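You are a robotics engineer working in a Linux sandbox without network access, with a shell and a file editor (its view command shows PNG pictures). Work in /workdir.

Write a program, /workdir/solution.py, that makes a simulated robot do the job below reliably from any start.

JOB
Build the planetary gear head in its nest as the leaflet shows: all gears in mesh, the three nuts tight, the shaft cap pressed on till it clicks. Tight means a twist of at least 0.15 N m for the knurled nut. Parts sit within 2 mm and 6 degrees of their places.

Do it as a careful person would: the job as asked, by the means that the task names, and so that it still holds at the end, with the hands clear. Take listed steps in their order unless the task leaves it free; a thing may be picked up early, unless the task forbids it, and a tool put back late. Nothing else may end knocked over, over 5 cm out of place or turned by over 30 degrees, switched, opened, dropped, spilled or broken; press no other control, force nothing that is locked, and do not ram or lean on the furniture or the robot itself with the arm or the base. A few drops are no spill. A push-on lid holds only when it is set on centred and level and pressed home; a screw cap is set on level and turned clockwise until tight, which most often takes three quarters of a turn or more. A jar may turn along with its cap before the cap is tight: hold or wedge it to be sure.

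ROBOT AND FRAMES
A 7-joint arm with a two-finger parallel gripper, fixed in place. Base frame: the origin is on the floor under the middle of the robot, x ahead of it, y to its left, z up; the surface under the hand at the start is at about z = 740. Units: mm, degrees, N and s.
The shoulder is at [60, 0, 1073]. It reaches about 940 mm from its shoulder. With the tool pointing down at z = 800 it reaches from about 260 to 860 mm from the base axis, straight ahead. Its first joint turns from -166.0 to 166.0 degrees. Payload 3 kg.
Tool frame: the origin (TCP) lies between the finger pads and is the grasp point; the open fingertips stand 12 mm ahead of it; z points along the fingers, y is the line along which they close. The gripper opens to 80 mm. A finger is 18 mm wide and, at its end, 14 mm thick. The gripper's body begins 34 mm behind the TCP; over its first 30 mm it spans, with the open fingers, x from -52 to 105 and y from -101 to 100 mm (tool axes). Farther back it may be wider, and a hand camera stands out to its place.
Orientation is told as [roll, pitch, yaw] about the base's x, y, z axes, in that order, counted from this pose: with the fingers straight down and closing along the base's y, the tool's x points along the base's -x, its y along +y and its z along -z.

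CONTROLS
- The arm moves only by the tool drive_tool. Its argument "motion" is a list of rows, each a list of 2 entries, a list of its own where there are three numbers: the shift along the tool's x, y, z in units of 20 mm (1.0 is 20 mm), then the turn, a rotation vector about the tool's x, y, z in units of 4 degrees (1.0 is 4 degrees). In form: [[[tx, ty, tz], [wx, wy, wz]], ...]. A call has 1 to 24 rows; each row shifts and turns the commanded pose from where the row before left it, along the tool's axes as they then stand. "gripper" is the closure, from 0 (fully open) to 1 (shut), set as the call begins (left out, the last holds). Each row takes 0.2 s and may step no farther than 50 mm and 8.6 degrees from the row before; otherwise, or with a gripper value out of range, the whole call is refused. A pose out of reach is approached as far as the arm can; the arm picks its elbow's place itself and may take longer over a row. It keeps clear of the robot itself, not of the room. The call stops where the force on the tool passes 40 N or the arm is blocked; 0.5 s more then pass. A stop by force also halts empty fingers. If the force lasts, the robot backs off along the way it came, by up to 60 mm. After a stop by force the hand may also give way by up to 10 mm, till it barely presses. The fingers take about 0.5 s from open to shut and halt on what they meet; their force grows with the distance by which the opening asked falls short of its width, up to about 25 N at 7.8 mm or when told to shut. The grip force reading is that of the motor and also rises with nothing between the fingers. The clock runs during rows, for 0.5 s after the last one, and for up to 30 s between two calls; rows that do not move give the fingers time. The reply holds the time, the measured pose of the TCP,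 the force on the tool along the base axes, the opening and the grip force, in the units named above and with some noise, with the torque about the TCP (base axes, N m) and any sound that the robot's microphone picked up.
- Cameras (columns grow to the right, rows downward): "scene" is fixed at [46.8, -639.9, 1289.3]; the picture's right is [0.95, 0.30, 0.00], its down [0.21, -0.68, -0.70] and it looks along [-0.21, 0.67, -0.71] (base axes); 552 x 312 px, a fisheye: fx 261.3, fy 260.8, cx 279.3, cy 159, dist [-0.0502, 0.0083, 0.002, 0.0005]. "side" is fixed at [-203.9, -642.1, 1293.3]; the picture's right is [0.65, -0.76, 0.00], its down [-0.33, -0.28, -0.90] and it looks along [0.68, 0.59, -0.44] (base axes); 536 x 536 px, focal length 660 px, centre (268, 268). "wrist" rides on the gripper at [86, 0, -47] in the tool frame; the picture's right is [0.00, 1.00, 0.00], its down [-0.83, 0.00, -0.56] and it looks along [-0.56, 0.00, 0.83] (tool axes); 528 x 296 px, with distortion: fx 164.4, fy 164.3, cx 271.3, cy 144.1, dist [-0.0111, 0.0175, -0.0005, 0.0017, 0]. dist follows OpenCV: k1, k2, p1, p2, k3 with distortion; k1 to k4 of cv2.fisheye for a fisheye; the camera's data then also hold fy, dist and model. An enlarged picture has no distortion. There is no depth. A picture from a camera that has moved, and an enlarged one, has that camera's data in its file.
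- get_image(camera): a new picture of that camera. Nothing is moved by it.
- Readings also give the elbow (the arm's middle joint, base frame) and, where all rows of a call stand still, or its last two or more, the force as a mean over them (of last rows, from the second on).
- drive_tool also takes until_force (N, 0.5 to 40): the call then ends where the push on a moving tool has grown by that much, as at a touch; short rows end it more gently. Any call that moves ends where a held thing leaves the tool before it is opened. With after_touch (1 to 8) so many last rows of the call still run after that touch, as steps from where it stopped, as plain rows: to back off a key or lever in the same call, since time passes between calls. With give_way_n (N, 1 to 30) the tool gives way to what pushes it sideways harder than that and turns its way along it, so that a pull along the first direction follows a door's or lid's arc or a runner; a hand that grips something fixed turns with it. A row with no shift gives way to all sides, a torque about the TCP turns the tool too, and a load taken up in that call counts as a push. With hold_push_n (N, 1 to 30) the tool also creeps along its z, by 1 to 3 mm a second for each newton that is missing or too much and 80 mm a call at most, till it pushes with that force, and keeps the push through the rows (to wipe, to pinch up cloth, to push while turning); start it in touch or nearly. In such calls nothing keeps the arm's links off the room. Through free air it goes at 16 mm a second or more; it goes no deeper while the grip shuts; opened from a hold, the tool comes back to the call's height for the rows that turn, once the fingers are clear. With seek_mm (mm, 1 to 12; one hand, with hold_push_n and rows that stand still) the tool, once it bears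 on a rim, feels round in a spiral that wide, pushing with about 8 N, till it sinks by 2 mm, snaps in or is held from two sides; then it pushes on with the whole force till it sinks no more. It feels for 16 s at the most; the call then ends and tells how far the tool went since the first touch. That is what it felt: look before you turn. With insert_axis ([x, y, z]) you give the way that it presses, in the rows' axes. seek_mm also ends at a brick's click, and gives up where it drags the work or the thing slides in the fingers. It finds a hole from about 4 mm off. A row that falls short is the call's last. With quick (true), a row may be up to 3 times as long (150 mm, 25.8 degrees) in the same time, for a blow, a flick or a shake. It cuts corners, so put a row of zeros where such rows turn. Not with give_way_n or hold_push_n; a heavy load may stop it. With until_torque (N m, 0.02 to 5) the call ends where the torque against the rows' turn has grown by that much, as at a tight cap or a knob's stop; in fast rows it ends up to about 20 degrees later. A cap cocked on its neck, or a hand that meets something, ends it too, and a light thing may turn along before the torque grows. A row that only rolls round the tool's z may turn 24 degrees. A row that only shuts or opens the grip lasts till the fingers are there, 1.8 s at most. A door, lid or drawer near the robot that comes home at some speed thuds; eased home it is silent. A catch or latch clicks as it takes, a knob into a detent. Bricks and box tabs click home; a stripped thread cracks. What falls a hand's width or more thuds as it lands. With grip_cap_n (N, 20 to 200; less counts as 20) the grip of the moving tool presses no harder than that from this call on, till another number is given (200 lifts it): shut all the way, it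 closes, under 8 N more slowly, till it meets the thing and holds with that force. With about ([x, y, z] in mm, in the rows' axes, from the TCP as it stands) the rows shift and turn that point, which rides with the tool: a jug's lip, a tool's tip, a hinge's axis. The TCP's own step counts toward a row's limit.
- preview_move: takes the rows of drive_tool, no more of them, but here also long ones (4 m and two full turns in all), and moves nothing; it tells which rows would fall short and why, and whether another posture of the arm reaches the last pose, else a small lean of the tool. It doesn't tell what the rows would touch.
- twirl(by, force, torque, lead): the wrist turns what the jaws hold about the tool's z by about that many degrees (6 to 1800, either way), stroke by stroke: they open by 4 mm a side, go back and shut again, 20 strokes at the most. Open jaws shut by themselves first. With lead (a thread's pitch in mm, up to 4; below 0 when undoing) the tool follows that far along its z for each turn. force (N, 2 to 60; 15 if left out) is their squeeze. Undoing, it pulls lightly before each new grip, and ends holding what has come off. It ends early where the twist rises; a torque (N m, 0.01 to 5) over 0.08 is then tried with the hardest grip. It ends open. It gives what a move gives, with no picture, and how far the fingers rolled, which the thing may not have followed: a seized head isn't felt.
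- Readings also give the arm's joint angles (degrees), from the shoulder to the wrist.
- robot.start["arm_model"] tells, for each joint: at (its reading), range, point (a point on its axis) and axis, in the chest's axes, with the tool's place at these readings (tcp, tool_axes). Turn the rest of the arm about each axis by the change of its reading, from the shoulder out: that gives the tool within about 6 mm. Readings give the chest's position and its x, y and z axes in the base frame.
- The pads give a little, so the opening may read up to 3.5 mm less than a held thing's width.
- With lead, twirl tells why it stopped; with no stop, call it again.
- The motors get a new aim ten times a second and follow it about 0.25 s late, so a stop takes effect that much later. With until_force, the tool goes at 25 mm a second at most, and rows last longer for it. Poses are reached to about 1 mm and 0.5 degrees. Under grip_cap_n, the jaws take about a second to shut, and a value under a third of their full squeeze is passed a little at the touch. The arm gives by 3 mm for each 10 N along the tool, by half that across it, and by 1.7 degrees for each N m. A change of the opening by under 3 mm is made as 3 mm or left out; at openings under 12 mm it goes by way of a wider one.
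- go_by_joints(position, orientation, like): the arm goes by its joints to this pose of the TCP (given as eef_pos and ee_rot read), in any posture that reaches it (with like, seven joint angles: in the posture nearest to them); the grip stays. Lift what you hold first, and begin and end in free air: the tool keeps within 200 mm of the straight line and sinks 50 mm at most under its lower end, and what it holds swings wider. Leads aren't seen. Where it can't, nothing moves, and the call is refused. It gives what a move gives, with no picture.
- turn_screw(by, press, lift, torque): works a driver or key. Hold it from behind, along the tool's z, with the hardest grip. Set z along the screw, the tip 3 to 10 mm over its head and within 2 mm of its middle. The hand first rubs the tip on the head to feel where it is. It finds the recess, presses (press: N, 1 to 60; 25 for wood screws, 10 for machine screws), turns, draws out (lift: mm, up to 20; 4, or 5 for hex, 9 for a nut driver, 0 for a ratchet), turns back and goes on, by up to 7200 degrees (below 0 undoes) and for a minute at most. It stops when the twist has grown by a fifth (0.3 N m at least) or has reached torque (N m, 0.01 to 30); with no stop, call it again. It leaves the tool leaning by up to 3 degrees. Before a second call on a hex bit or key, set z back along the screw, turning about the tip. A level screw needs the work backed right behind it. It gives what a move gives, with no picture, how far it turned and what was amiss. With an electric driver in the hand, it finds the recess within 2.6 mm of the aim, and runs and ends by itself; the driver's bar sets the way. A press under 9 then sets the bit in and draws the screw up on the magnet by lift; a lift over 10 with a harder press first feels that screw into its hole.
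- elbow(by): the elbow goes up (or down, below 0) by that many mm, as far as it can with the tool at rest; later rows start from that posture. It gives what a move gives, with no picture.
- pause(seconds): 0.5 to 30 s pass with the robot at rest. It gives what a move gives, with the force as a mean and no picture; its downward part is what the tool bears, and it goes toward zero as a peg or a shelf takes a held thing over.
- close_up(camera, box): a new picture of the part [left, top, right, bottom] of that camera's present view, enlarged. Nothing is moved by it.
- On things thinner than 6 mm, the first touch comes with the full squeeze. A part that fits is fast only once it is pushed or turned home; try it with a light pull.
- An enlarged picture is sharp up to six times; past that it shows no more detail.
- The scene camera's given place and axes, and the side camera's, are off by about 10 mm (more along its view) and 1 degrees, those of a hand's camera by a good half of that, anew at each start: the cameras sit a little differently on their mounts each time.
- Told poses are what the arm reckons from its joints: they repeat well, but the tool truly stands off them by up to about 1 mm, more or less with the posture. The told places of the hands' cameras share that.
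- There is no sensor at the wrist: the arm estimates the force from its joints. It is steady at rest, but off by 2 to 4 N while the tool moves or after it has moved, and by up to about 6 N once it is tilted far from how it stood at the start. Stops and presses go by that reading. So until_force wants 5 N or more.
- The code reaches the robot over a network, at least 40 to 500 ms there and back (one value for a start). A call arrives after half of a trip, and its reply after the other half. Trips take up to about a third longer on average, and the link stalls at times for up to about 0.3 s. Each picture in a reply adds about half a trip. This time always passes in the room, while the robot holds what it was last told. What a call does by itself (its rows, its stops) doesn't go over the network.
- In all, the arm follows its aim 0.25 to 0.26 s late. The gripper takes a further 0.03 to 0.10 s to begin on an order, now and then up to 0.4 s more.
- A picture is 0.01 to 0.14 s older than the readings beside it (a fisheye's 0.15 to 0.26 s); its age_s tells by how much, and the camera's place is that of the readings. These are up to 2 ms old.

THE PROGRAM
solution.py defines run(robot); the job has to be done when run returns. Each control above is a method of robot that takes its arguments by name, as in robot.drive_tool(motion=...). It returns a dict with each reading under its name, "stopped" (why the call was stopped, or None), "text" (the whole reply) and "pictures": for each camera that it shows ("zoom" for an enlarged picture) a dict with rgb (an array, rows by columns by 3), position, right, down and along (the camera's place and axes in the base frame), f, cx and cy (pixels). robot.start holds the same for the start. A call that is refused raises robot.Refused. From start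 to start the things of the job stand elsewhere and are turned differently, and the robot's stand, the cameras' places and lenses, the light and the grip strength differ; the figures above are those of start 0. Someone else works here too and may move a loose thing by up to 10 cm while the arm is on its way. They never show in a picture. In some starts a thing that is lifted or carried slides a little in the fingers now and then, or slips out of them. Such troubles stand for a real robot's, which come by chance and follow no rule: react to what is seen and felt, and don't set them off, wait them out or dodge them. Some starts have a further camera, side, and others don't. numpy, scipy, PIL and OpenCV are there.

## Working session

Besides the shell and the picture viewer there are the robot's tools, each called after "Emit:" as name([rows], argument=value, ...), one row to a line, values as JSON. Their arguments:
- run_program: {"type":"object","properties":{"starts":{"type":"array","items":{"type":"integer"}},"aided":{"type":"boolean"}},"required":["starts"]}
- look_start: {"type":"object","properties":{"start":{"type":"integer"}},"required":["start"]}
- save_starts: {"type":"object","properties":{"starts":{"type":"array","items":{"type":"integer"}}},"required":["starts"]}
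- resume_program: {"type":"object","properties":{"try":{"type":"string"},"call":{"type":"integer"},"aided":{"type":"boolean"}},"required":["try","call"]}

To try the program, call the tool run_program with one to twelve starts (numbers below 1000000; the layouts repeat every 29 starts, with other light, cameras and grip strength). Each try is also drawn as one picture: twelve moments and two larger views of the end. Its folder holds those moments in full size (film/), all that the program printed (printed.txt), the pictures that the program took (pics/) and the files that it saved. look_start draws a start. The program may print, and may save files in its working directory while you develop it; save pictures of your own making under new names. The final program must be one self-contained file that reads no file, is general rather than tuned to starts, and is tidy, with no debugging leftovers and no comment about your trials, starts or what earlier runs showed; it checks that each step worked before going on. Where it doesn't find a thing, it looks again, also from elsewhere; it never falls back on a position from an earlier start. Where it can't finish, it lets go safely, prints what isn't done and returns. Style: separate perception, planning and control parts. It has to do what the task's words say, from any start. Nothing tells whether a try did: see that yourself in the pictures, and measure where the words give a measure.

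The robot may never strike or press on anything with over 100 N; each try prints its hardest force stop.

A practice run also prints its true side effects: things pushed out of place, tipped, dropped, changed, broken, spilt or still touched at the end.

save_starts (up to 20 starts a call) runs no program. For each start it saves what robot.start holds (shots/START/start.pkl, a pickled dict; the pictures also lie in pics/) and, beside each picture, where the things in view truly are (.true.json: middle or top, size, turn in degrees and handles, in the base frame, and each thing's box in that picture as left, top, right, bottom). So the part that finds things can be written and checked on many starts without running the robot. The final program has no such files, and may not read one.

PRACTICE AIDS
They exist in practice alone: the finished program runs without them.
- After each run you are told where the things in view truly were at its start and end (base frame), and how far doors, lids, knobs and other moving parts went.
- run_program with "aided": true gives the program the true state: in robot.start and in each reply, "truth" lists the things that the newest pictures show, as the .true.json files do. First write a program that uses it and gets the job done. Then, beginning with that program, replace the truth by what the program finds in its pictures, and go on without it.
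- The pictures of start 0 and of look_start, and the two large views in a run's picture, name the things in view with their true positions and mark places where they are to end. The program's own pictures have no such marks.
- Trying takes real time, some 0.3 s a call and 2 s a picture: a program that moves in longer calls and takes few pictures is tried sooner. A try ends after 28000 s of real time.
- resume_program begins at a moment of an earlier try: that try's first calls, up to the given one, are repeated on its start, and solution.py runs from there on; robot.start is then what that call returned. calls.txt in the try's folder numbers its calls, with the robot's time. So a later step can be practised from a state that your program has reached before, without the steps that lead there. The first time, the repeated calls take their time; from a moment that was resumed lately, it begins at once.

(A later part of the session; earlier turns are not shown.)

```bash
cd /workdir; cat src/40_plan*; cat src/45_grasp*
```

```text
# ======================================================================================
# Planning: reach, clearance and ways
# ======================================================================================

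SHOULDER = np.array([60.0, 0.0, 1073.0])
WRIST_BEHIND, WRIST_ASIDE = 207.0, 88.0
WRIST_NEAREST, WRIST_EASY, WRIST_FARTHEST = 228.0, 706.0, 716.0
UPPER_ARM, FOREARM, FOREARM_KINK = 326.6, 392.8, 12.1
ROLL_MIDDLE, ROLL_SPAN, WIDEST_TWIST = -45.0, 150.0, 80.0
TRAVEL_MARGIN, TRAVEL_HEADROOM = 16.0, 12.0
TRAVEL_STEP, RISE_STEP, SINK_STEP = 30.0, 16.0, 10.0


def azimuth_of(point):
    return bearing_of(point - SHOULDER)


def arm_posture(tool):
    """The arm at this pose with its elbow up: the wrist's place, and the angles of its fifth and last joint."""
    axis = tool[:3, 2]
    behind = tool[:3, 3] - WRIST_BEHIND * axis
    outward = direction(azimuth_of(behind))
    for _ in range(4):
        reach = behind - WRIST_ASIDE * outward - SHOULDER
        stretch, ahead, left = np.linalg.norm(reach), *direction(bearing_of(reach) + np.array([0, 90]))
        spread = np.clip((stretch ** 2 + FOREARM ** 2 - UPPER_ARM ** 2) / (2 * stretch * FOREARM), -1, 1)
        pitch = np.arcsin(reach[2] / stretch) - np.arccos(spread) - np.radians(FOREARM_KINK)
        hinge = np.cross(np.cos(pitch) * ahead + np.sin(pitch) * UP, axis)
        hinge = np.copysign(1, hinge @ left) * hinge + 0.03 * left
        outward = unit(np.cross(axis, hinge))
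    twist = np.degrees(np.arccos(np.clip(unit(hinge) @ left, -1, 1)))
    roll = np.degrees(np.arctan2(outward @ tool[:3, 1], -outward @ tool[:3, 0]))
    return behind - WRIST_ASIDE * outward, twist, ROLL_MIDDLE + wrap(roll - ROLL_MIDDLE)


def stretch_of(tool):
    """How far the arm must stretch from the shoulder to the wrist for this pose."""
    return float(np.linalg.norm(arm_posture(tool)[0] - SHOULDER))


def wrist_turn(tool):
    """How far the last joint stands from the middle of its range."""
    return abs(arm_posture(tool)[2] - ROLL_MIDDLE)


def split_pose(tool):
    """A tool pose as its heading, counted from the arm's azimuth, and the tilt laid over that."""
    across = np.cross(-UP, tool[:3, 2])
    tilt = unit(across) * np.degrees(np.arctan2(np.linalg.norm(across), -tool[2, 2]))
    heading = heading_of(pose(axes=rotation(-tilt) @ tool[:3, :3])) - azimuth_of(tool[:3, 3])
    roll = arm_posture(tool)[2]
    return wrap(heading + roll) - roll, tilt


def lean_of(tool):
    return 180 - tilt_of(tool)


def reachable(tool, farthest=WRIST_FARTHEST):
    wrist, twist, roll = arm_posture(tool)
    return (WRIST_NEAREST <= np.linalg.norm(wrist - SHOULDER) <= farthest
            and twist < WIDEST_TWIST and abs(roll - ROLL_MIDDLE) <= ROLL_SPAN)


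def leaned_into_reach(tool):
    """The pose, leaned towards or away from the robot by as little as its reach needs."""
    across = direction(azimuth_of(tool[:3, 3]) + 90) * (1 if stretch_of(tool) < WRIST_NEAREST else -1)
    for lean in range(46):
        leaned = pose(tool[:3, 3], rotation(lean * across) @ tool[:3, :3])
        if WRIST_NEAREST <= stretch_of(leaned) <= WRIST_FARTHEST:
            return leaned
    return tool


def box_points(box, step):
    """Points on the edges and the front face of a box."""
    ticks = [np.linspace(low, high, int(np.ceil((high - low) / step)) + 1) for low, high in box]
    grid = np.stack(np.meshgrid(*ticks), -1).reshape(-1, 3)
    sides = (grid == np.array(box)[:, 0]) | (grid == np.array(box)[:, 1])
    return grid[(sides.sum(1) >= 2) | (grid[:, 2] == box[2][1])]


@cache
def finger_points(opening):
    return np.concatenate([box_points(box, 4) for box in hand_boxes(opening)[:6]])


BODY_POINTS = np.concatenate(
    [box_points(box, 6) for box in hand_boxes(0)[6:7] + hand_boxes(0)[9:]]
    + [box_points(box, 14) for box in hand_boxes(0)[7:9] + [((-55, 55), (-55, 55), (-290, -130))]])


@cache
def hand_points(opening):
    """Points on the hand and the wrist, in the tool frame."""
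    return np.concatenate([finger_points(opening), BODY_POINTS])


def swept_points(tool, points):
    """The hand's points at that pose, with points along the underside of the forearm."""
    wrist = arm_posture(tool)[0]
    along = wrist + np.arange(0, 241, 40)[:, None] * unit(SHOULDER - wrist)
    sides = 65 * np.array([-UP, direction(azimuth_of(wrist) + 90), direction(azimuth_of(wrist) - 90)])
    return np.concatenate([transform(tool, points), (along[:, None] + sides).reshape(-1, 3)])


def line(start, end, step, turn=8.0):
    """Poses at even steps on the straight way to `end`."""
    swing = rotation_vector(start[:3, :3].T @ end[:3, :3])
    shift = end[:3, 3] - start[:3, 3]
    count = int(np.ceil(max(1, np.linalg.norm(shift) / step, np.linalg.norm(swing) / turn)))
    return [pose(start[:3, 3] + shift * share, start[:3, :3] @ rotation(swing * share))
            for share in np.arange(1, count + 1) / count]


def arc(start, end, height, dip):
    """Poses on a level way round the robot, drawn in towards it by `dip` in the middle."""
    ends = []
    for tool in (start, end):
        heading, tilt = split_pose(tool)
        ends.append(np.array([azimuth_of(tool[:3, 3]), level_distance(tool[:3, 3], SHOULDER), heading, *tilt]))
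    change = ends[1] - ends[0]
    length = np.hypot(np.radians(change[0]) * max(ends[0][1], ends[1][1]), abs(change[1]) + 2 * dip)
    turn = np.hypot(change[0] + change[2], np.linalg.norm(change[3:]))
    poses = []
    for share in np.linspace(0, 1, 1 + int(np.ceil(max(1, length / TRAVEL_STEP, turn / 7.5)))):
        azimuth, radius, heading, *tilt = ends[0] + share * change
        place = SHOULDER + max(radius - dip * np.sin(np.pi * share), min(radius, 340)) * direction(azimuth)
        level = tool_pose([*place[:2], height], azimuth + heading)
        poses.append(leaned_into_reach(pose(level[:3, 3], rotation(tilt) @ level[:3, :3])))
    return poses


def plan_way(start, end, points, bench):
    """Two lists of poses: one takes the hand's points up and across all obstacles, the other down to `end`."""
    obstacles = bench.obstacles()
    ways = []
    for dip in (0, 90, 180):
        height = max(start[2, 3], end[2, 3])
        for _ in range(6):
            across = arc(start, end, height, dip)
            clouds = [swept_points(tool, points) for tool in across]
            lacking = TRAVEL_HEADROOM - min(min(obstacles.headroom(cloud, TRAVEL_MARGIN),
                                                cloud[:, 2].min() - bench.loose_top) for cloud in clouds)
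            if lacking <= 0:
                ways.append((height + dip / 3, across))
                break
            height += lacking + 0.5
        if ways and ways[0][0] < max(start[2, 3], end[2, 3], bench.table + 200) + 1:
            break
    if not ways:
        raise Trouble("there is no free way for the arm")
    across = min(ways, key=lambda way: way[0])[1]
    rise = [leaned_into_reach(tool) for tool in line(start, across[0], RISE_STEP)]
    sink = [leaned_into_reach(tool) for tool in line(across[-1], end, SINK_STEP)[:-1]] + [end]
    return in_rows(start, rise + rise[-1:] + across[1:]), in_rows(across[-1], sink)


def in_rows(start, poses):
    """The poses, with more put between those that are too far apart for one row."""
    rows = [start]
    for tool in poses:
        rows += line(rows[-1], tool, TRAVEL_STEP * 1.3, 8.4)
    return rows[1:]


def camera_over(point, heading, lean):
    """The tool pose that has the camera at that point."""
    tool = tool_pose([0, 0, 0], heading, lean)
    return shifted(tool, point - transform(tool, CAMERA_ON_TOOL))


def in_free_air(tool, opening, bench, obstacles):
    cloud = swept_points(tool, hand_points(opening))
    return cloud[:, 2].min() > bench.loose_top + 4 and obstacles.gap(cloud) > 12


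def bench_cells(bench):
    """Points all over the part of the table that can be reached."""
    cells = plan_grid(bench.nest, np.arange(-200, 440, 40.0), np.arange(-600, 601, 40.0)).reshape(-1, 3)
    distances = np.linalg.norm((cells - SHOULDER)[:, :2], axis=1)
    free = [all(block.gap(cell[None]) > 0 for block in bench.blocks) for cell in cells]
    return cells[(distances > 200) & (distances < 920) & free]


def covered(cells, tool, bench):
    """Which cells the camera has in good view from that pose."""
    eye = transform(tool, CAMERA_ON_TOOL)
    rays = unit(cells - eye)
    across, down, along = (rays @ tool[:3, :3] @ CAMERA_AXES).T
    good = (rays[:, 2] < -0.76) & (np.abs(across) < 1.25 * along) & (down > -0.68 * along) & (down < 0.24 * along)
    for block in bench.blocks:
        good &= ~block.hides(cells, eye, 0.0)
    return good


def next_look(cells, height, start, opening, bench):
    """The pose, with the camera so high over the table, that shows the most of these cells."""
    options = []
    for cell in cells[::max(1, len(cells) // 40)]:
        azimuth = azimuth_of(cell)
        distance = level_distance(cell, SHOULDER)
        place = cell + direction(azimuth) * (np.clip(distance, 330, 760) - distance)
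        for heading in azimuth + np.arange(-90, 181, 45):
            tool = camera_over(place + height * UP, heading, -20.0)
            if reachable(tool, WRIST_EASY):
                effort = (abs(split_pose(tool)[0] - split_pose(start)[0]) / 2000
                          + level_distance(tool[:3, 3], start[:3, 3]) / 3000)
                options.append((covered(cells, tool, bench).sum() * (1 - effort), tool))
    obstacles = bench.obstacles()
    for gain, tool in sorted(options, key=lambda option: -option[0]):
        if gain > 0 and in_free_air(tool, opening, bench, obstacles):
            return tool
    return None


def in_view(points, tool, bench):
    """Whether the camera has all the points in its picture from that pose, with no block in the way."""
    eye = transform(tool, CAMERA_ON_TOOL)
    across, down, along = ((points - eye) @ tool[:3, :3] @ CAMERA_AXES).T
    inside = (np.abs(across) < 1.4 * along) & (down > -0.82 * along) & (down < 0.3 * along)
    return inside.all() and not any(block.hides(points, eye, 0.0).any() for block in bench.blocks)


def look_pose(points, heading, height, bench):
    """A pose that shows the points from as nearly above as can be, at about that heading and height."""
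    middle, obstacles = points.mean(0) * [1, 1, 0], bench.obstacles()
    options = product((0, 30, -30, 60, -60, 90, -90, 135, -135, 180), (5, 25, 50, 90, 140), (0, -20, 20), (0, 50, 110))
    for turn, back, lean, higher in sorted(options, key=lambda option: np.abs(option) @ [1 / 50, 1 / 40, 1 / 15, 1 / 50]):
        eye = middle - back * direction(heading + turn) + (bench.table + height + higher) * UP
        tool = camera_over(eye, heading + turn, lean)
        if reachable(tool, WRIST_EASY) and in_view(points, tool, bench) and in_free_air(tool, 80, bench, obstacles):
            return tool
    raise Trouble("there is no pose from which the camera could see that place")


# ======================================================================================
# Planning: grasps, seats and places to set a part down
# ======================================================================================

@dataclass(eq=False)
class Hold:
    """How the fingers take a shape. Heights count from its foot."""
    width: float
    tips: float           # the height of the fingertips
    pinch: float          # the height of the middle of the band that they pinch
    places: list          # the hand's heading, and its offset from the shape's axis along that heading
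    gap: float = 10.0     # the fingers open by so much more to take it
    slack: float = 8.0    # and by so much more to let it go
    floor: float = 0.0    # the fingers must stay above this
    aside: float = 0.0    # how far from its axis they pinch it
    along: tuple = (0,)   # when it lies, they may pinch it so much farther along its axis
    spread: float = 0.0   # their opening when they press on it
    top: float = None     # where they press on it, if not on its highest point


def every(step, first=0, offsets=(0.0,)):
    return list(product(range(first, 360, step), offsets))


PLANET_HOLD = Hold(24, 5, 8.5, every(12, first=6), slack=3)
HOLDS = {
    OUTPUT_FLANGE: Hold(6, 50, 58, every(120, 0, [STUD_CIRCLE]) + every(120, 60, [-STUD_CIRCLE]),
                        gap=18, slack=14, aside=STUD_CIRCLE, spread=24, top=17.6),
    INPUT_FLANGE: Hold(40, 9.5, 13, every(15), floor=8, spread=24),
    TALL_RING: Hold(76, 20, 25, every(60), gap=4, slack=4, spread=62),
    SHORT_RING: Hold(76, 6, 12, every(60), gap=4, slack=4, spread=62),
    OUTPUT_CARRIER: Hold(55, 41, 49.8, every(12, offsets=(-2, 2)), top=52.3),
    STAGE_CARRIER: Hold(55, 8, 15, every(12), top=17.6),
    STEEL_PLANET: PLANET_HOLD,
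    NYLON_PLANET: PLANET_HOLD,
    BEARING: Hold(32, 3.5, 6.5, every(15, offsets=(-2, 2)), spread=15),
    PINION: Hold(11.6, 23, 28, every(15), gap=12, along=(0, 11)),
    NUT: Hold(20, 8, 11.5, every(15)),
    CAP: Hold(17, 3, 7.5, every(15)),
}
LEANS = (0, 8, 14, 18, 22, 26, 30, 38, -10, -18, -26, -34, -42, -47, -52, -57, -62)
BODY_CLEARANCE, NARROW_GAP = 6.0, 4.0


@dataclass(eq=False)
class Grip:
    """A way to take a thing: `place` as in its hold, the lean of the fingers, and how much wider they open."""
    place: tuple
    lean: float
    gap: float

    def tool_for(self, thing):
        hold, (heading, offset), frame = HOLDS[thing.shape], self.place, thing.frame
        if lies_tilted(frame):
            heading += bearing_of(frame[:3, 2])
            roll = wrap(bearing_of(frame[2, :2]), 120) if thing.shape.radius > STUD_CIRCLE else 0.0
            pinch = transform(frame, hold.aside * direction(bearing_of(frame[2, :2]) - roll) + (hold.pinch + offset) * UP)
            tool = pose(pinch, rotation(-roll * frame[:3, 2]) @ tool_pose(pinch, heading, self.lean)[:3, :3])
        else:
            heading += yaw_of(frame)
            tool = tool_pose(transform(frame, hold.pinch * UP) + offset * direction(heading), heading, self.lean)
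        tool = shifted(tool, (hold.pinch - hold.tips - FINGERTIP) * tool[:3, 2])
        floor = thing.floor + 1.5 + hold.floor * (tilt_of(frame) < 10)
        lacking = max(0.0, floor - transform(tool, finger_points(hold.width))[:, 2].min())
        return shifted(tool, lacking * UP + min(lacking, 4.0) * tool[:3, 2] * [1, 1, 0])


@dataclass(eq=False)
class Load:
    """A part in the hand; `grasp` is its pose in the tool frame."""
    shape: Shape
    grasp: np.ndarray

    def at(self, tool):
        return Thing(self.shape, tool @ self.grasp)

    def tool_for(self, frame):
        return frame @ inverse(self.grasp)


def load_of(thing, tool):
    return Load(thing.shape, inverse(tool) @ thing.frame)


def body_height(tool):
    return transform(tool, BODY_POINTS)[:, 2].min()


def posture_cost(tool, bench, obstacles, opening):
    """How awkward a pose is for the arm and how near it brings the hand to things; None if it will not do."""
    if not reachable(tool) or body_height(tool) < bench.table + BODY_CLEARANCE:
        return None
    gap = obstacles.gap(swept_points(tool, hand_points(opening)))
    if gap < 2.5:
        return None
    return max(0.0, 10 - gap) + wrist_turn(tool) / 45 + max(0.0, stretch_of(tool) - WRIST_EASY) / 2


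def rank_grips(thing, leans, bench):
    """The grips with these leans that the hand can get to, as (cost, grip), cheapest first."""
    hold, obstacles = HOLDS[thing.shape], bench.obstacles(without=thing)
    itself, ranked = Obstacles([thing]), []
    places = every(180, offsets=hold.along) if lies_tilted(thing.frame) else hold.places
    for place, lean in product(places, leans):
        tool = Grip(place, lean, hold.gap).tool_for(thing)
        if itself.gap(transform(tool, BODY_POINTS)) < 4:
            continue
        for gap in (hold.gap, NARROW_GAP):
            cost = posture_cost(tool, bench, obstacles, hold.width + gap)
            if cost is not None:
                sight = np.linspace(thing.middle, transform(raised(tool, 15), CAMERA_ON_TOOL), 16)[3:]
                cost += abs(lean) / 6 + (hold.gap - gap) + np.clip(8 - obstacles.gap(sight), 0, 8)
                ranked.append((cost, Grip(place, lean, gap)))
                break
    return sorted(ranked, key=lambda option: option[0])


def release_height(tool, opening, obstacles, margin=1.2):
    """How far above that pose the hand has to stop so as not to touch anything."""
    return max(0.0, -obstacles.headroom(swept_points(tool, hand_points(opening)), margin))


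def best_seat(load, seats, obstacles):
    """Of the poses in which the part may sit, the one that the hand gets to best, as (cost, pose); or None."""
    hold, options = HOLDS[load.shape], []
    for seat in seats:
        tool = load.tool_for(seat)
        if reachable(tool) and wrist_turn(tool) < ROLL_SPAN - 20:
            heights = [release_height(tool, hold.width + hold.slack, obstacles, margin) for margin in (1.2, 3.0)]
            options.append((heights[0] + 0.3 * heights[1] + wrist_turn(tool) / 60, seat))
    return min(options, key=lambda option: option[0], default=None)


def plan_straight_grip(thing, seats, bench):
    """The grip from straight above that suits both the thing's place and its seat; or None."""
    if tilt_of(thing.frame) > 10:
        return None
    obstacles, options, known = bench.obstacles(without=thing), [], {}
    for cost, grip in rank_grips(thing, [0], bench)[:30]:
        kind = grip.place if thing.shape.period else grip.place[1]
        if kind not in known:
            known[kind] = best_seat(load_of(thing, grip.tool_for(thing)), seats, obstacles)
        if known[kind]:
            options.append((cost + known[kind][0], grip))
    return min(options, key=lambda option: option[0], default=(0, None))[1]


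def set_down_pose(load, tilt, heading, spot):
    """The tool pose at that heading that stands the load on the spot, tilted along the heading."""
    axis = TOOL_DOWN @ load.grasp[:3, 2]
    turned = np.degrees(np.arctan2(axis[0], axis[2]))
    tool = tool_pose(spot, heading, turned - np.copysign(tilt, turned))
    wanted = rotation(np.copysign(tilt, turned) * direction(heading + 90)) @ UP
    tool = pose(spot, rotation(np.degrees(np.cross(load.at(tool).frame[:3, 2], wanted))) @ tool[:3, :3])
    thing = load.at(tool)
    return shifted(tool, spot - [*thing.middle[:2], thing.floor])


def best_release(load):
    """The tilt at which the load is best let go on a table, so that it falls as nearly upright as can be.
    Gives (cost, tilt), or None."""
    shape, options = load.shape, []
    for tilt in range(0, 130, 4):
        rests = {shape.falls_to(tilt + error) for error in (-6, 6)}
        tool = set_down_pose(load, tilt, 0.0, np.zeros(3))
        fingers = transform(tool, finger_points(HOLDS[shape].width))
        if len(rests) == 1 and body_height(tool) > BODY_CLEARANCE and fingers[:, 2].min() > -3:
            options.append((min(rests) + abs(tilt - min(rests)) / 2 + lean_of(tool) / 12, tilt))
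    return min(options, default=None)


def plan_moving_grip(thing, bench):
    """A grip with which the thing can be set down elsewhere, more upright if it lies. Gives (cost, grip), or None."""
    options, releases, tilt = [], {}, tilt_of(thing.frame)
    for cost, grip in rank_grips(thing, LEANS, bench):
        kind = (grip.place if lies_tilted(thing.frame) else None, grip.lean)
        if kind not in releases:
            releases[kind] = best_release(load_of(thing, grip.tool_for(thing)))
        if releases[kind]:
            no_better = thing.shape.falls_to(releases[kind][1]) > max(1, tilt - 15)
            options.append((cost + releases[kind][0] + 100 * no_better, grip))
    return min(options, key=lambda option: option[0], default=None)


def free_spots(shape, near, bench):
    """Places on the mat, in easy reach and with room round them, the best first."""
    spots = plan_grid(bench.nest, np.arange(-150, 200, 20.0), np.arange(-500, 501, 20.0)).reshape(-1, 3)
    spots = spots[np.abs(np.linalg.norm((spots - SHOULDER)[:, :2], axis=1) - 510) < 130]
    room = [np.linalg.norm((spots - thing.middle)[:, :2], axis=1) - thing.shape.radius - thing.shape.height / 3
            for thing in bench.fixed + bench.loose]
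    room += [[block.gap(spot[None]) - 50 for spot in spots] for block in bench.blocks]
    merit = np.minimum(np.min(room, axis=0) - shape.radius, 60) - np.linalg.norm(spots - near, axis=1) / 20
    return spots[np.argsort(-merit)]


def plan_set_down(load, start, bench):
    """The tool pose that stands the load on a free place of the mat."""
    hold, obstacles = HOLDS[load.shape], bench.obstacles()
    _, tilt = best_release(load) or (0, 0)
    for spot in free_spots(load.shape, start[:3, 3], bench)[:200:4]:
        options = []
        for heading in azimuth_of(spot) + np.arange(-105, 196, 15):
            tool = set_down_pose(load, tilt, heading, spot)
            cost = posture_cost(tool, bench, obstacles, hold.width + hold.gap)
            if cost is not None:
                options.append((cost + abs(split_pose(tool)[0] - split_pose(start)[0]) / 90, tool))
        if options and min(cost for cost, _ in options) < 8:
            return min(options, key=lambda option: option[0])[1]
    raise Trouble("there is no free place to set the part down")


def plan_press(point, opening, heading, obstacles):
    """The pose in which the fingertips lie on that point with the hand clear of all else."""
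    options = []
    for turn, offset in product(range(0, 360, 10), (0.0, -2.0, 2.0)):
        tool = tool_pose(point + FINGERTIP * UP + offset * direction(heading + turn), heading + turn)
        if reachable(tool) and wrist_turn(tool) < ROLL_SPAN - 20:
            heights = [release_height(raised(tool, 1.5), opening, obstacles, margin) for margin in (1.2, 3.0)]
            options.append((3 * heights[0] + 0.3 * heights[1] + abs(wrap(turn)) / 120 + abs(offset) / 4, tool))
    return min(options, key=lambda option: option[0])[1]


def overhangs_nest(thing, bench):
    """Whether a loose thing reaches into the room that the gear head needs."""
    points = np.concatenate(thing.circles()).reshape(-1, 3) - bench.base[:3, 3]
    return bool(np.any((np.hypot(points[:, 0], points[:, 1]) < NEST_RADIUS + 6) & (points[:, 2] > -1)))


# ======================================================================================
# Planning: the steps of the leaflet
# ======================================================================================

@dataclass(eq=False)
class Step:
    """One part to build in. Heights count from the foot of the output flange, or from the part's seat."""
    shape: Shape
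    height: float        # of its seat
    entry: float         # it first meets the gear head so far above its seat
    rest: float = 0.0    # it stops so far above its seat until it is pressed or turned home
    wiggle: float = 3.0  # it may be turned by so much either way to find its way in
    place: int = 0       # which of three pins or studs it goes on
    push_fit: bool = False


STEPS = [
    Step(OUTPUT_FLANGE, 0.0, 6.0, wiggle=1.5),
    Step(BEARING, 11.0, 7.0, rest=5.5, wiggle=0, push_fit=True),
    Step(OUTPUT_CARRIER, -25.0, 46.0, wiggle=0),
    Step(TALL_RING, 8.0, 64.5, wiggle=1.5),
    *(Step(STEEL_PLANET, 27.3, 11.7, wiggle=8, place=pin) for pin in range(3)),
    Step(STAGE_CARRIER, 27.3, 12.0, wiggle=14),
    Step(SHORT_RING, 39.0, 33.5, wiggle=1.5),
    *(Step(NYLON_PLANET, 44.9, 13.1, wiggle=8, place=pin) for pin in range(3)),
    Step(PINION, 44.8, 12.1, wiggle=16),
    Step(INPUT_FLANGE, 58.0, 34.0, wiggle=1.5),
    *(Step(NUT, 66.0, 6.5, rest=6.0, wiggle=0, place=stud) for stud in range(3)),
    Step(BEARING, 69.0, 23.0, rest=19.7, wiggle=0, push_fit=True),
    Step(CAP, 80.9, 11.4, rest=10.0, wiggle=0, push_fit=True),
]


def seats_of(step, base, pins):
    """All poses in which the step's part is rightly seated; `pins` is the pose of the top carrier's pins."""
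    shape, place = step.shape, np.zeros(3)
    if shape in (STEEL_PLANET, NYLON_PLANET):
        pins = inverse(base) @ pins
        angle = wrap(yaw_of(pins), 120) + 120 * step.place
        place = (pins[:3, 3] + PIN_CIRCLE * direction(angle)) * [1, 1, 0]
        yaws = angle * (1 - RING_TEETH / PLANET_TEETH) + np.arange(0, 360, shape.period)
    elif shape in (OUTPUT_CARRIER, STAGE_CARRIER):
        yaws = [stud + turn for stud in (0, 120, 240) for turn in (0, -4, 4, -8, 8)]
    else:
        place = STUD_CIRCLE * direction(120 * step.place) if shape is NUT else place
        yaws = range(0, 360, shape.period or 5)
    return [base @ upright(place + step.height * UP, yaw) for yaw in yaws]
```

```bash
cd /workdir; cat src/50_arm*; sed -n 1,330p src/60_job*
```

```text
# ======================================================================================
# Control: the arm and its hand
# ======================================================================================

ROW_SHIFT, ROW_TURN, ROW_ROLL, ROWS_PER_CALL = 20.0, 4.0, 23.9, 24
FULL_OPENING = 80.0
WIDTH_GIVE = 3.5
GIVE_PER_NEWTON, DRIFT_PER_NEWTON = 0.3, 0.07


class Arm:
    """Drives the hand. `tool` is its measured pose, `goal` the pose that it was last told."""

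    def __init__(self, robot, bench):
        self.robot, self.bench = robot, bench
        self.load = None
        self.clicked = False
        self.read(robot.start)
        self.goal = self.tool

    def read(self, reply):
        axes = Rotation.from_euler("xyz", reply["ee_rot"], degrees=True).as_matrix() @ TOOL_DOWN
        self.tool = pose(reply["eef_pos"], axes)
        self.opening = reply["grip_width"]
        self.force = np.array(reply.get("mean force", reply["force"]))
        self.joints = np.array(reply["joint angles"])
        self.stopped = reply["stopped"]
        self.text = reply["text"]
        self.clicked |= any(row.startswith("heard") and ("snap" in row or "click" in row)
                            for row in self.text.splitlines())
        if self.load and not self.grips(self.load.shape):
            name, self.load, self.goal = self.load.shape.name, None, self.tool
            raise Dropped(f"the {name} slipped out of the fingers")

    def grips(self, shape):
        """Whether the opening is that of the fingers shut on this shape."""
        return -WIDTH_GIVE - 1.5 < self.opening - HOLDS[shape].width < 3 and "left the tool" not in self.text

    def rows_for(self, poses):
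        rows = []
        for target in poses:
            step = inverse(self.goal) @ target
            rows.append(np.round([step[:3, 3] / ROW_SHIFT, rotation_vector(step[:3, :3]) / ROW_TURN], 7).tolist())
            self.goal = target
        return rows

    def drive(self, poses, **options):
        """Goes through the poses, a row for each. Tells whether it got to the end."""
        for first in range(0, len(poses), ROWS_PER_CALL):
            self.read(self.robot.drive_tool(motion=self.rows_for(poses[first:first + ROWS_PER_CALL]), **options))
            miss = inverse(self.goal) @ self.tool
            astray = np.linalg.norm(miss[:3, 3]) > 12 or tilt_of(miss) > 3 or abs(yaw_of(miss)) > 3
            if self.stopped or astray:
                self.goal = self.tool
                return False
        return True

    def follow(self, poses):
        """Goes through free air and comes to rest. Tells whether it got there."""
        end = poses[-1]
        for _ in range(2):
            if not self.drive(poses + [end]):
                return False
            miss = inverse(end) @ self.tool
            if np.linalg.norm(miss[:3, 3]) < 2.0 and np.linalg.norm(rotation_vector(miss[:3, :3])) < 0.7:
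                break
            self.goal = self.tool
            poses = line(self.goal, end, 5.0)
        return True

    def rise(self, height, step=6.0):
        self.drive(line(self.goal, raised(self.goal, height), step))

    def lift_elbow(self):
        """The elbow drifts sideways in long sweeps, which costs reach; this brings it back up."""
        if abs(self.joints[2]) > 25:
            self.read(self.robot.elbow(by=200))
            self.goal = self.tool

    def unfold(self, tool):
        """Goes to a pose that points straight down, in the usual posture."""
        azimuth = azimuth_of(tool[:3, 3])
        self.read(self.robot.go_by_joints(position=tool[:3, 3].tolist(), orientation=[0, 0, heading_of(tool)],
                                          like=[azimuth, -30, 0, 145, 0, 65, azimuth - heading_of(tool)]))
        self.goal = self.tool

    def travel(self, target):
        """Goes up, across everything on the bench, and down to the target."""
        points = hand_points(round(self.opening))
        if self.load:
            points = np.concatenate([points, *np.concatenate(self.load.at(np.eye(4)).circles())])
        for _ in range(2):
            across, down = plan_way(self.goal, target, points, self.bench)
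            arrived = self.drive(across)
            if arrived or "out of reach" in self.text:
                self.lift_elbow()
            if arrived and self.follow(down):
                return
        raise Trouble(f"the arm did not get where it should ({self.stopped})")

    def settle(self, target, tip=(0, 0, 0), tolerance=0.3):
        """Brings a point of the tool onto its place. The joints stick, so that tiny corrections do
        nothing: the hand goes a little away and comes back, until it has landed well."""
        self.follow(line(self.goal, target, 4.0))
        for attempt in range(7):
            error = transform(self.tool, tip) - transform(target, tip)
            if np.hypot(*error[:2]) < tolerance + 0.03 * attempt and abs(error[2]) < 1.0:
                return
            if attempt:
                self.goal = shifted(self.goal, 0.5 * (self.tool[:3, 3] - self.goal[:3, 3]))
            away = shifted(target, [2.5, 2.5, 3.0])
            self.drive(line(self.goal, away, 10) + [away] + line(away, target, 1.7) + [target])

    def feel(self, depth, force=6.0, step=1.5):
        """Sinks slowly by that much at the most. Tells whether it met something on the way."""
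        start = self.goal
        if self.drive(line(start, raised(start, -depth), step), until_force=force):
            return False
        self.goal = raised(start, self.tool[2, 3] - start[2, 3])
        return True

    def press(self, force, poses):
        """Pushes along the fingers while it goes through the poses; the hand has to be in touch already."""
        rows, end = self.rows_for(poses), self.goal
        self.read(self.robot.drive_tool(motion=rows, hold_push_n=force))
        depth = (self.tool[:3, 3] - end[:3, 3]) @ end[:3, 2] + GIVE_PER_NEWTON * max(self.force[2], 0)
        self.goal = self.tool if self.stopped else shifted(end, depth * end[:3, 2])

    def bear_down(self, force, rows):
        """Changes the push to that force and keeps it straight: under load the arm drifts away from its shoulder."""
        drift = DRIFT_PER_NEWTON * (force - max(self.force[2], 0)) * direction(azimuth_of(self.goal[:3, 3]))
        self.press(force, [shifted(self.goal, -drift * min(1.0, (row + 1) / 4)) for row in range(rows)])

    def work_in(self, point, radius, wiggle, force):
        """Pushes down while that point goes round in small circles and the hand turns to and fro about it."""
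        pivot, poses = pose(point), []
        for share in np.linspace(0, 1, ROWS_PER_CALL - 2):
            aside = radius * min(1.0, 5 * share, 5 * (1 - share)) * direction(720 * share)
            poses.append(pivot @ upright(aside, wiggle * np.sin(2 * np.pi * share)) @ inverse(pivot) @ self.goal)
        self.press(force, poses + poses[-1:] * 2)

    def roll(self, start, angle, sink=0.0, shut=False):
        """Goes to `start`, rolls about the fingers there, clockwise, and then sinks by so much."""
        count = int(np.ceil(max(1, abs(angle) / ROW_ROLL)))
        poses = [self.goal] * shut + line(self.goal, start, 4.0)
        poses += [start @ upright([0, 0, 0], angle * share) for share in np.arange(1, count + 1) / count]
        self.drive(poses + [raised(poses[-1], -sink)], **({"gripper": 1.0} if shut else {}))

    def tighten(self, most=0.3):
        """Turns what is between the fingers until the twist rises. Gives the twist that was felt, in N m."""
        self.read(self.robot.twirl(by=900, lead=0.2, torque=most, force=25))
        self.goal = self.tool
        felt = re.search(r"(\d\.\d+) N m", self.stopped or "")
        return float(felt[1]) if felt else most * ("torque asked for" in self.text)

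    def open_to(self, opening):
        self.load = None
        if abs(opening - self.opening) > 1:
            self.drive([self.goal], gripper=float(np.clip(1 - opening / FULL_OPENING, 0, 1)))

    def shut(self):
        self.drive([self.goal], gripper=1.0)


# ======================================================================================
# The job: looking round
# ======================================================================================

class Scout:
    """Moves the camera about and keeps the record of the bench up to date."""
    OVERVIEW_RADIUS, OVERVIEW_HEIGHT = 400.0, 340.0
    SURVEY_HEIGHTS = (320.0, 230.0, 380.0)
    NEST_VIEWS = ((-90, 35, 0, 100), (0, 110, 60, 150), (0, 0, -70, 130), (0, 35, 0, 100),
                  (90, 35, 0, 100), (170, 35, 0, 100))   # heading; the TCP ahead, aside and above

    def __init__(self, arm, camera, bench):
        self.arm, self.camera, self.bench = arm, camera, bench
        self.mat = None
        self.nest_views = []
        self.doubts = []

    def overview(self, azimuth, radius):
        place = SHOULDER + radius * direction(azimuth)
        return tool_pose([*place[:2], self.bench.table + self.OVERVIEW_HEIGHT], azimuth)

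    def place_nest(self, nest):
        self.bench.nest, self.bench.table = nest, nest[2, 3]
        self.bench.fixed = [Thing(NEST, nest)] + self.bench.fixed[1:]

    def find_nest(self):
        first = azimuth_of(self.arm.tool[:3, 3])
        self.arm.unfold(self.overview(first, self.OVERVIEW_RADIUS))
        for radius, azimuth in product((self.OVERVIEW_RADIUS, 500.0), (first, 0, 50, -50, 100, -100)):
            self.arm.travel(self.overview(azimuth, radius))
            view = self.camera.whole()
            spot = spot_nest(view, self.bench.table)
            nest = spot is not None and fit_nest(self.camera.framing(Thing(NEST, upright(spot)).hull(15)), spot)
            if isinstance(nest, np.ndarray):
                self.place_nest(upright([*nest[:2, 3], self.bench.table], yaw_of(nest)))
                self.bench.blocks = [wall_block(self.bench.nest)]
                self.mat = mat_colour(view, self.bench.nest)
                return
        raise Trouble("the nest is nowhere to be seen")

    def find_leaflet(self):
        """Finds the leaflet's stand, which the hand has to keep clear of. Gives the view that shows it."""
        for ahead, aside, lean in ((130, 0, -10), (60, 0, 0), (100, 120, -10), (100, -120, -10)):
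            tool = tool_pose(transform(self.bench.nest, [ahead, aside, 360]), yaw_of(self.bench.nest), lean)
            self.arm.travel(leaned_into_reach(tool))
            view = self.camera.whole()
            if self.place_leaflet(view):
                return view
        raise Trouble("the leaflet is nowhere to be seen")

    def place_leaflet(self, view):
        found = find_leaflet(view, self.mat, self.bench.nest)
        if found:
            self.bench.blocks = [wall_block(self.bench.nest), leaflet_block(*found)]
        return bool(found)

    def calibrate(self):
        """Learns the camera's true mount and the nest's exact place."""
        bench = self.bench
        leaflet_view = self.find_leaflet()
        self.nest_views = [self.camera.framing(bench.fixed[0].hull())]
        for turn, ahead, aside, above in self.NEST_VIEWS:
            heading = azimuth_of(bench.nest[:3, 3]) + turn
            tool = upright(bench.base[:3, 3], heading) @ tool_pose([ahead, aside, above], 0)
            if reachable(tool) and in_free_air(tool, FULL_OPENING, bench, bench.obstacles()):
                self.arm.travel(tool)
                self.nest_views.append(self.camera.framing(bench.fixed[0].hull()))
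        self.camera.mount, nest = calibrate(self.nest_views, bench.nest, self.camera.mount)
        if agreement(NEST, nest, self.nest_views) < 0.5:
            raise Trouble("the nest does not look as it should")
        self.place_nest(nest)
        leaflet_view.set_mount(self.camera.mount)
        self.place_leaflet(leaflet_view)

    def touch_nest(self):
        """Feels the height of the nest, and ties the camera's measures to it."""
        arm, bench = self.arm, self.bench
        tool = plan_press(bench.base[:3, 3], 0, heading_of(arm.tool), bench.obstacles())
        arm.open_to(0)
        arm.travel(raised(tool, 20))
        if not arm.feel(35, step=1.0):
            raise Trouble("the nest cannot be felt where it was seen")
        error = arm.tool[2, 3] - tool[2, 3]
        arm.rise(20)
        self.camera.mount, nest = calibrate(self.nest_views, raised(bench.nest, error), self.camera.mount)
        self.place_nest(nest)
        for thing in bench.loose + bench.fixed[1:]:
            thing.frame = raised(thing.frame, error)

    def note(self, thing):
        """Puts a thing on the record, in the place of any that was thought to be right there."""
        bench, shape = self.bench, thing.shape
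        if shape is HOLDER:
            bench.fixed = [other for other in bench.fixed if other.shape is not HOLDER] + [thing]

        def distance(other):
            return level_distance(other.middle, thing.middle)

        bench.loose = [other for other in bench.loose if distance(other) > 0.6 * (other.shape.radius + shape.radius)]
        alike = [other for other in bench.loose if other.shape is shape]
        if alike and len(alike) >= bench.wanted.count(shape) and min(map(distance, alike)) < 50 + shape.radius:
            bench.loose.remove(min(alike, key=distance))
        if shape is not HOLDER:
            bench.loose.append(thing)

    def scan(self):
        """Takes stock of what the camera sees from where it is."""
        bench, view = self.bench, self.camera.whole()
        gone = vanished(view, self.mat, bench)
        bench.loose = [thing for thing in bench.loose if thing not in gone]
        for patch in new_patches(view, self.mat, bench, 46):
            middle = patch.mean(0)
            zoom, found = None, True
            for _ in range(3):
                known = silhouette(view, bench.loose + bench.fixed[1:], 3.0)
                rest = patch[view.sample(known.astype(np.float32), view.project(patch)[None])[0] < 0.5]
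                if not found or len(rest) < 0.15 * len(patch):
                    break
                zoom = zoom or self.camera.framing(middle + (patch - middle) * 1.15 + unit(patch - middle) * 14)
                found = identify(zoom, self.mat, bench, rest)
                if found:
                    self.note(found)
                elif len(rest) > 25:
                    self.doubts.append(rest.mean(0))

    def missing(self):
        """The shapes of which fewer are on the record than there must be."""
        known = [thing.shape for thing in self.bench.loose + self.bench.fixed]
        expected = [step.shape for step in STEPS] + [HOLDER]
        return {shape for shape in self.bench.wanted + [HOLDER] if known.count(shape) < expected.count(shape)}

    def survey(self, found, near=None, heights=SURVEY_HEIGHTS):
        """Looks all over the table, beginning near that point, until `found` says yes."""
        arm, bench = self.arm, self.bench
        arm.open_to(FULL_OPENING)
        for height in heights:
            cells = bench_cells(bench)
            while not found():
                close = cells[np.linalg.norm((cells - near)[:, :2], axis=1) < 130] if near is not None else []
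                tool = len(close) and next_look(close, height, arm.goal, FULL_OPENING, bench)
                if not isinstance(tool, np.ndarray):
                    tool = next_look(cells, height, arm.goal, FULL_OPENING, bench)
                if tool is None:
                    break
                cells = cells[~covered(cells, tool, bench)]
                arm.travel(tool)
                self.scan()
            self.check_doubts(found)

    def check_doubts(self, found):
        """Takes a closer look at patches that could not be made out."""
        doubts, self.doubts, seen = self.doubts, [], []
        for point in doubts:
            others = seen + [thing.middle for thing in self.bench.loose + self.bench.fixed]
            if not found() and all(level_distance(point, other) > 35 for other in others):
                seen.append(point)
                with suppress(Trouble):
                    ring = point + 45 * direction(np.arange(0, 360, 45))
                    self.arm.travel(look_pose(ring, azimuth_of(point), 190, self.bench))
                    self.scan()
        self.doubts = []

    def find(self, shape, near=None):
        """The handiest loose thing of that shape."""
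        def candidates():
            return [thing for thing in self.bench.loose if thing.shape is shape]

        if not candidates():
            self.survey(candidates, near)
        if not candidates():
            raise Lost(f"no {shape.name} is to be seen")
        return min(candidates(), key=lambda thing: (tilt_of(thing.frame) > 10,
                                                    level_distance(thing.middle, self.bench.nest[:3, 3])))

    def look_closely(self, thing, heading):
        """Makes the thing out anew from near by. Gives it and the view; or None, if it is no longer there."""
        bench = self.bench
        self.arm.travel(look_pose(thing.hull(), heading, max(150, thing.top - bench.table + 120), bench))
        view = self.camera.framing(thing.hull(14))
        bench.loose.remove(thing)
        seen = identify(view, self.mat, bench, view.ground(view.project(thing.hull()), bench.table))
        if seen:
            self.note(seen)
        if not seen or seen.shape is not thing.shape:
            self.survey(lambda: thing.shape not in self.missing(), thing.middle, self.SURVEY_HEIGHTS[:1])
            return None
        if seen.shape.period and not seen.shape.keyed and not lies_tilted(seen.frame):
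            seen.frame = seen.frame @ upright([0, 0, 0], tooth_phase(view, seen.frame))
        return seen, view


# ======================================================================================
# The job: taking parts up and setting them down
# ======================================================================================

class Handler:
    """Gets a part into the hand so that it can be built in."""

    def __init__(self, scout):
        self.scout, self.arm, self.camera, self.bench = scout, scout.arm, scout.camera, scout.bench

    def plan_grip(self, thing, seats):
        """A grip for the thing, and whether it can be built in with that grip or has to be moved first."""
        grip = seats and not overhangs_nest(thing, self.bench) and plan_straight_grip(thing, seats, self.bench)
        if grip:
            return grip, True
        ways = [thing, thing.reversed()] if thing.shape.reversible and lies_tilted(thing.frame) else [thing]
        options = [(*plan, way.frame) for way in ways if (plan := plan_moving_grip(way, self.bench))]
        if not options:
            raise Trouble(f"the hand cannot get at the {thing.shape.name}")
        _, grip, thing.frame = min(options, key=lambda option: option[0])
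        return grip, False

    def take(self, thing, seats):
        """Takes the thing up if it suits the seats, and tells so; else sets it down in a better place."""
        grip, _ = self.plan_grip(thing, seats)
        self.arm.open_to(HOLDS[thing.shape].width + grip.gap)
        looked = self.scout.look_closely(thing, heading_of(grip.tool_for(thing)))
        if not looked:
            return False
        grip, ready = self.plan_grip(looked[0], seats)
        self.pick(*looked, grip)
        if not ready:
            self.set_down()
        return ready

    def take_off(self, thing, view):
        """Takes up a part that is stuck on the gear head."""
        self.bench.loose.append(thing)
        try:
            self.pick(thing, view, self.plan_grip(thing, [])[0])
        finally:
            self.bench.loose = [other for other in self.bench.loose if other is not thing]

    def fetch(self, shape, seats):
        for _ in range(6):
            if self.take(self.scout.find(shape), seats):
                return
        raise Trouble(f"the {shape.name} does not come to stand where it can be taken")

    def pick(self, thing, first_view, grip):
        """Goes over the thing, measures it once more, grips it and lifts it."""
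        arm, shape, hold = self.arm, thing.shape, HOLDS[thing.shape]
        tool, neighbours = grip.tool_for(thing), self.bench.neighbours(thing)
        above = thing.top + 5 - transform(tool, finger_points(hold.width))[:, 2].min()
        arm.open_to(hold.width + grip.gap)
        arm.travel(raised(tool, above + 2))
        frame, score = measure(thing, [first_view, self.camera.framing(thing.hull(5))], neighbours)
        if score < LEAST_AGREEMENT:
            raise Trouble(f"the {shape.name} is not where it was just now")
        thing.frame = frame
        arm.settle(raised(grip.tool_for(thing), above), tolerance=min(0.9, grip.gap / 10))
        if arm.feel(above, 8.0, 4.0) and arm.tool[2, 3] > grip.tool_for(thing)[2, 3] + 2:
            raise Trouble(f"the fingers met something on their way to the {shape.name}")
        arm.shut()
        if not arm.grips(shape):
            arm.open_to(hold.width + grip.gap)
            raise Trouble(f"the fingers did not get hold of the {shape.name}")
        self.bench.loose.remove(thing)
        frame = fit_gripped(thing, hold.pinch, self.camera.framing(thing.hull(3)), neighbours)
        arm.load = load_of(Thing(shape, frame), arm.tool)
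        arm.rise(14, 3.5)

    def look_at_load(self):
        """Measures how the part sits in the hand now."""
        load = self.arm.load
        held = load.at(self.arm.tool)
        view = self.camera.framing(np.concatenate([held.hull(3), held.hull(3) - 6 * UP]))
        frame, score = fit_held(load.shape, held.frame, view)
        if score > LEAST_AGREEMENT:
            load.grasp = inverse(self.arm.tool) @ frame

    def set_down(self):
        """Stands the load on a free place of the mat."""
        arm, load = self.arm, self.arm.load
        tool = plan_set_down(load, arm.tool, self.bench)
        stand = load.at(tool)
        arm.travel(raised(tool, 18))
        self.look_at_load()
        arm.follow(line(arm.goal, raised(load.tool_for(stand.frame), 8), 4.0))
        arm.feel(14)
        stand = load.at(arm.tool)
        arm.open_to(HOLDS[load.shape].width + HOLDS[load.shape].gap)
        rest = load.shape.falls_to(tilt_of(stand.frame))
        yaw = bearing_of(stand.frame[:3, 2]) if 0 < rest < 180 else yaw_of(stand.frame)
        frame = resting_pose(load.shape, rest, yaw, np.array([*stand.middle[:2], self.bench.table]))
        self.bench.loose.append(Thing(load.shape, frame))
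        arm.rise(20, 4.0)

    def clear_nest(self):
        """Moves away whatever reaches into the room of the gear head."""
        for _ in range(6):
            in_the_way = [thing for thing in self.bench.loose if overhangs_nest(thing, self.bench)]
            if not in_the_way:
                return
            self.take(in_the_way[0], [])
        raise Trouble(f"the {in_the_way[0].shape.name} is still in the way")


# ======================================================================================
# The job: screwing a nut on
# ======================================================================================

class NutRunner:
    """Turns a nut down its stud in long strokes. The fingertips stay above the hub, which is in their way."""
    WRIST_BACK, STROKE = -190.0, 290.0
    TIPS_TIGHTENING, TIPS_TURNING, TIPS_RETURNING = UPPER_HUB_TOP + np.array([1.8, 2.8, 5.0])
    LAST_BIT, TIGHT = 0.8, 0.15

    def __init__(self, arm, camera, bench, seat):
        self.arm, self.camera, self.bench, self.seat = arm, camera, bench, seat

    def over_stud(self, tips):
        height = self.bench.base[2, 3] + tips + FINGERTIP
        return tool_pose([*self.seat[:2, 3], height], heading_of(self.arm.goal))

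    def gap(self):
        """How far the nut is above its seat, as seen between the open fingers."""
        self.arm.open_to(HOLDS[NUT].width + HOLDS[NUT].slack)
        view = self.camera.framing(Thing(NUT, raised(self.seat, 3)).hull(8))
        frame, score = fit_seated(NUT, self.seat, view, 9, [])
        if score < LEAST_AGREEMENT:
            raise Trouble("the nut is not seen on its stud")
        return frame[2, 3] - self.seat[2, 3]

    def stroke(self, angle, sink):
        arm = self.arm
        sag = np.clip(arm.goal[2, 3] - arm.tool[2, 3], -0.7, 0.7)
```

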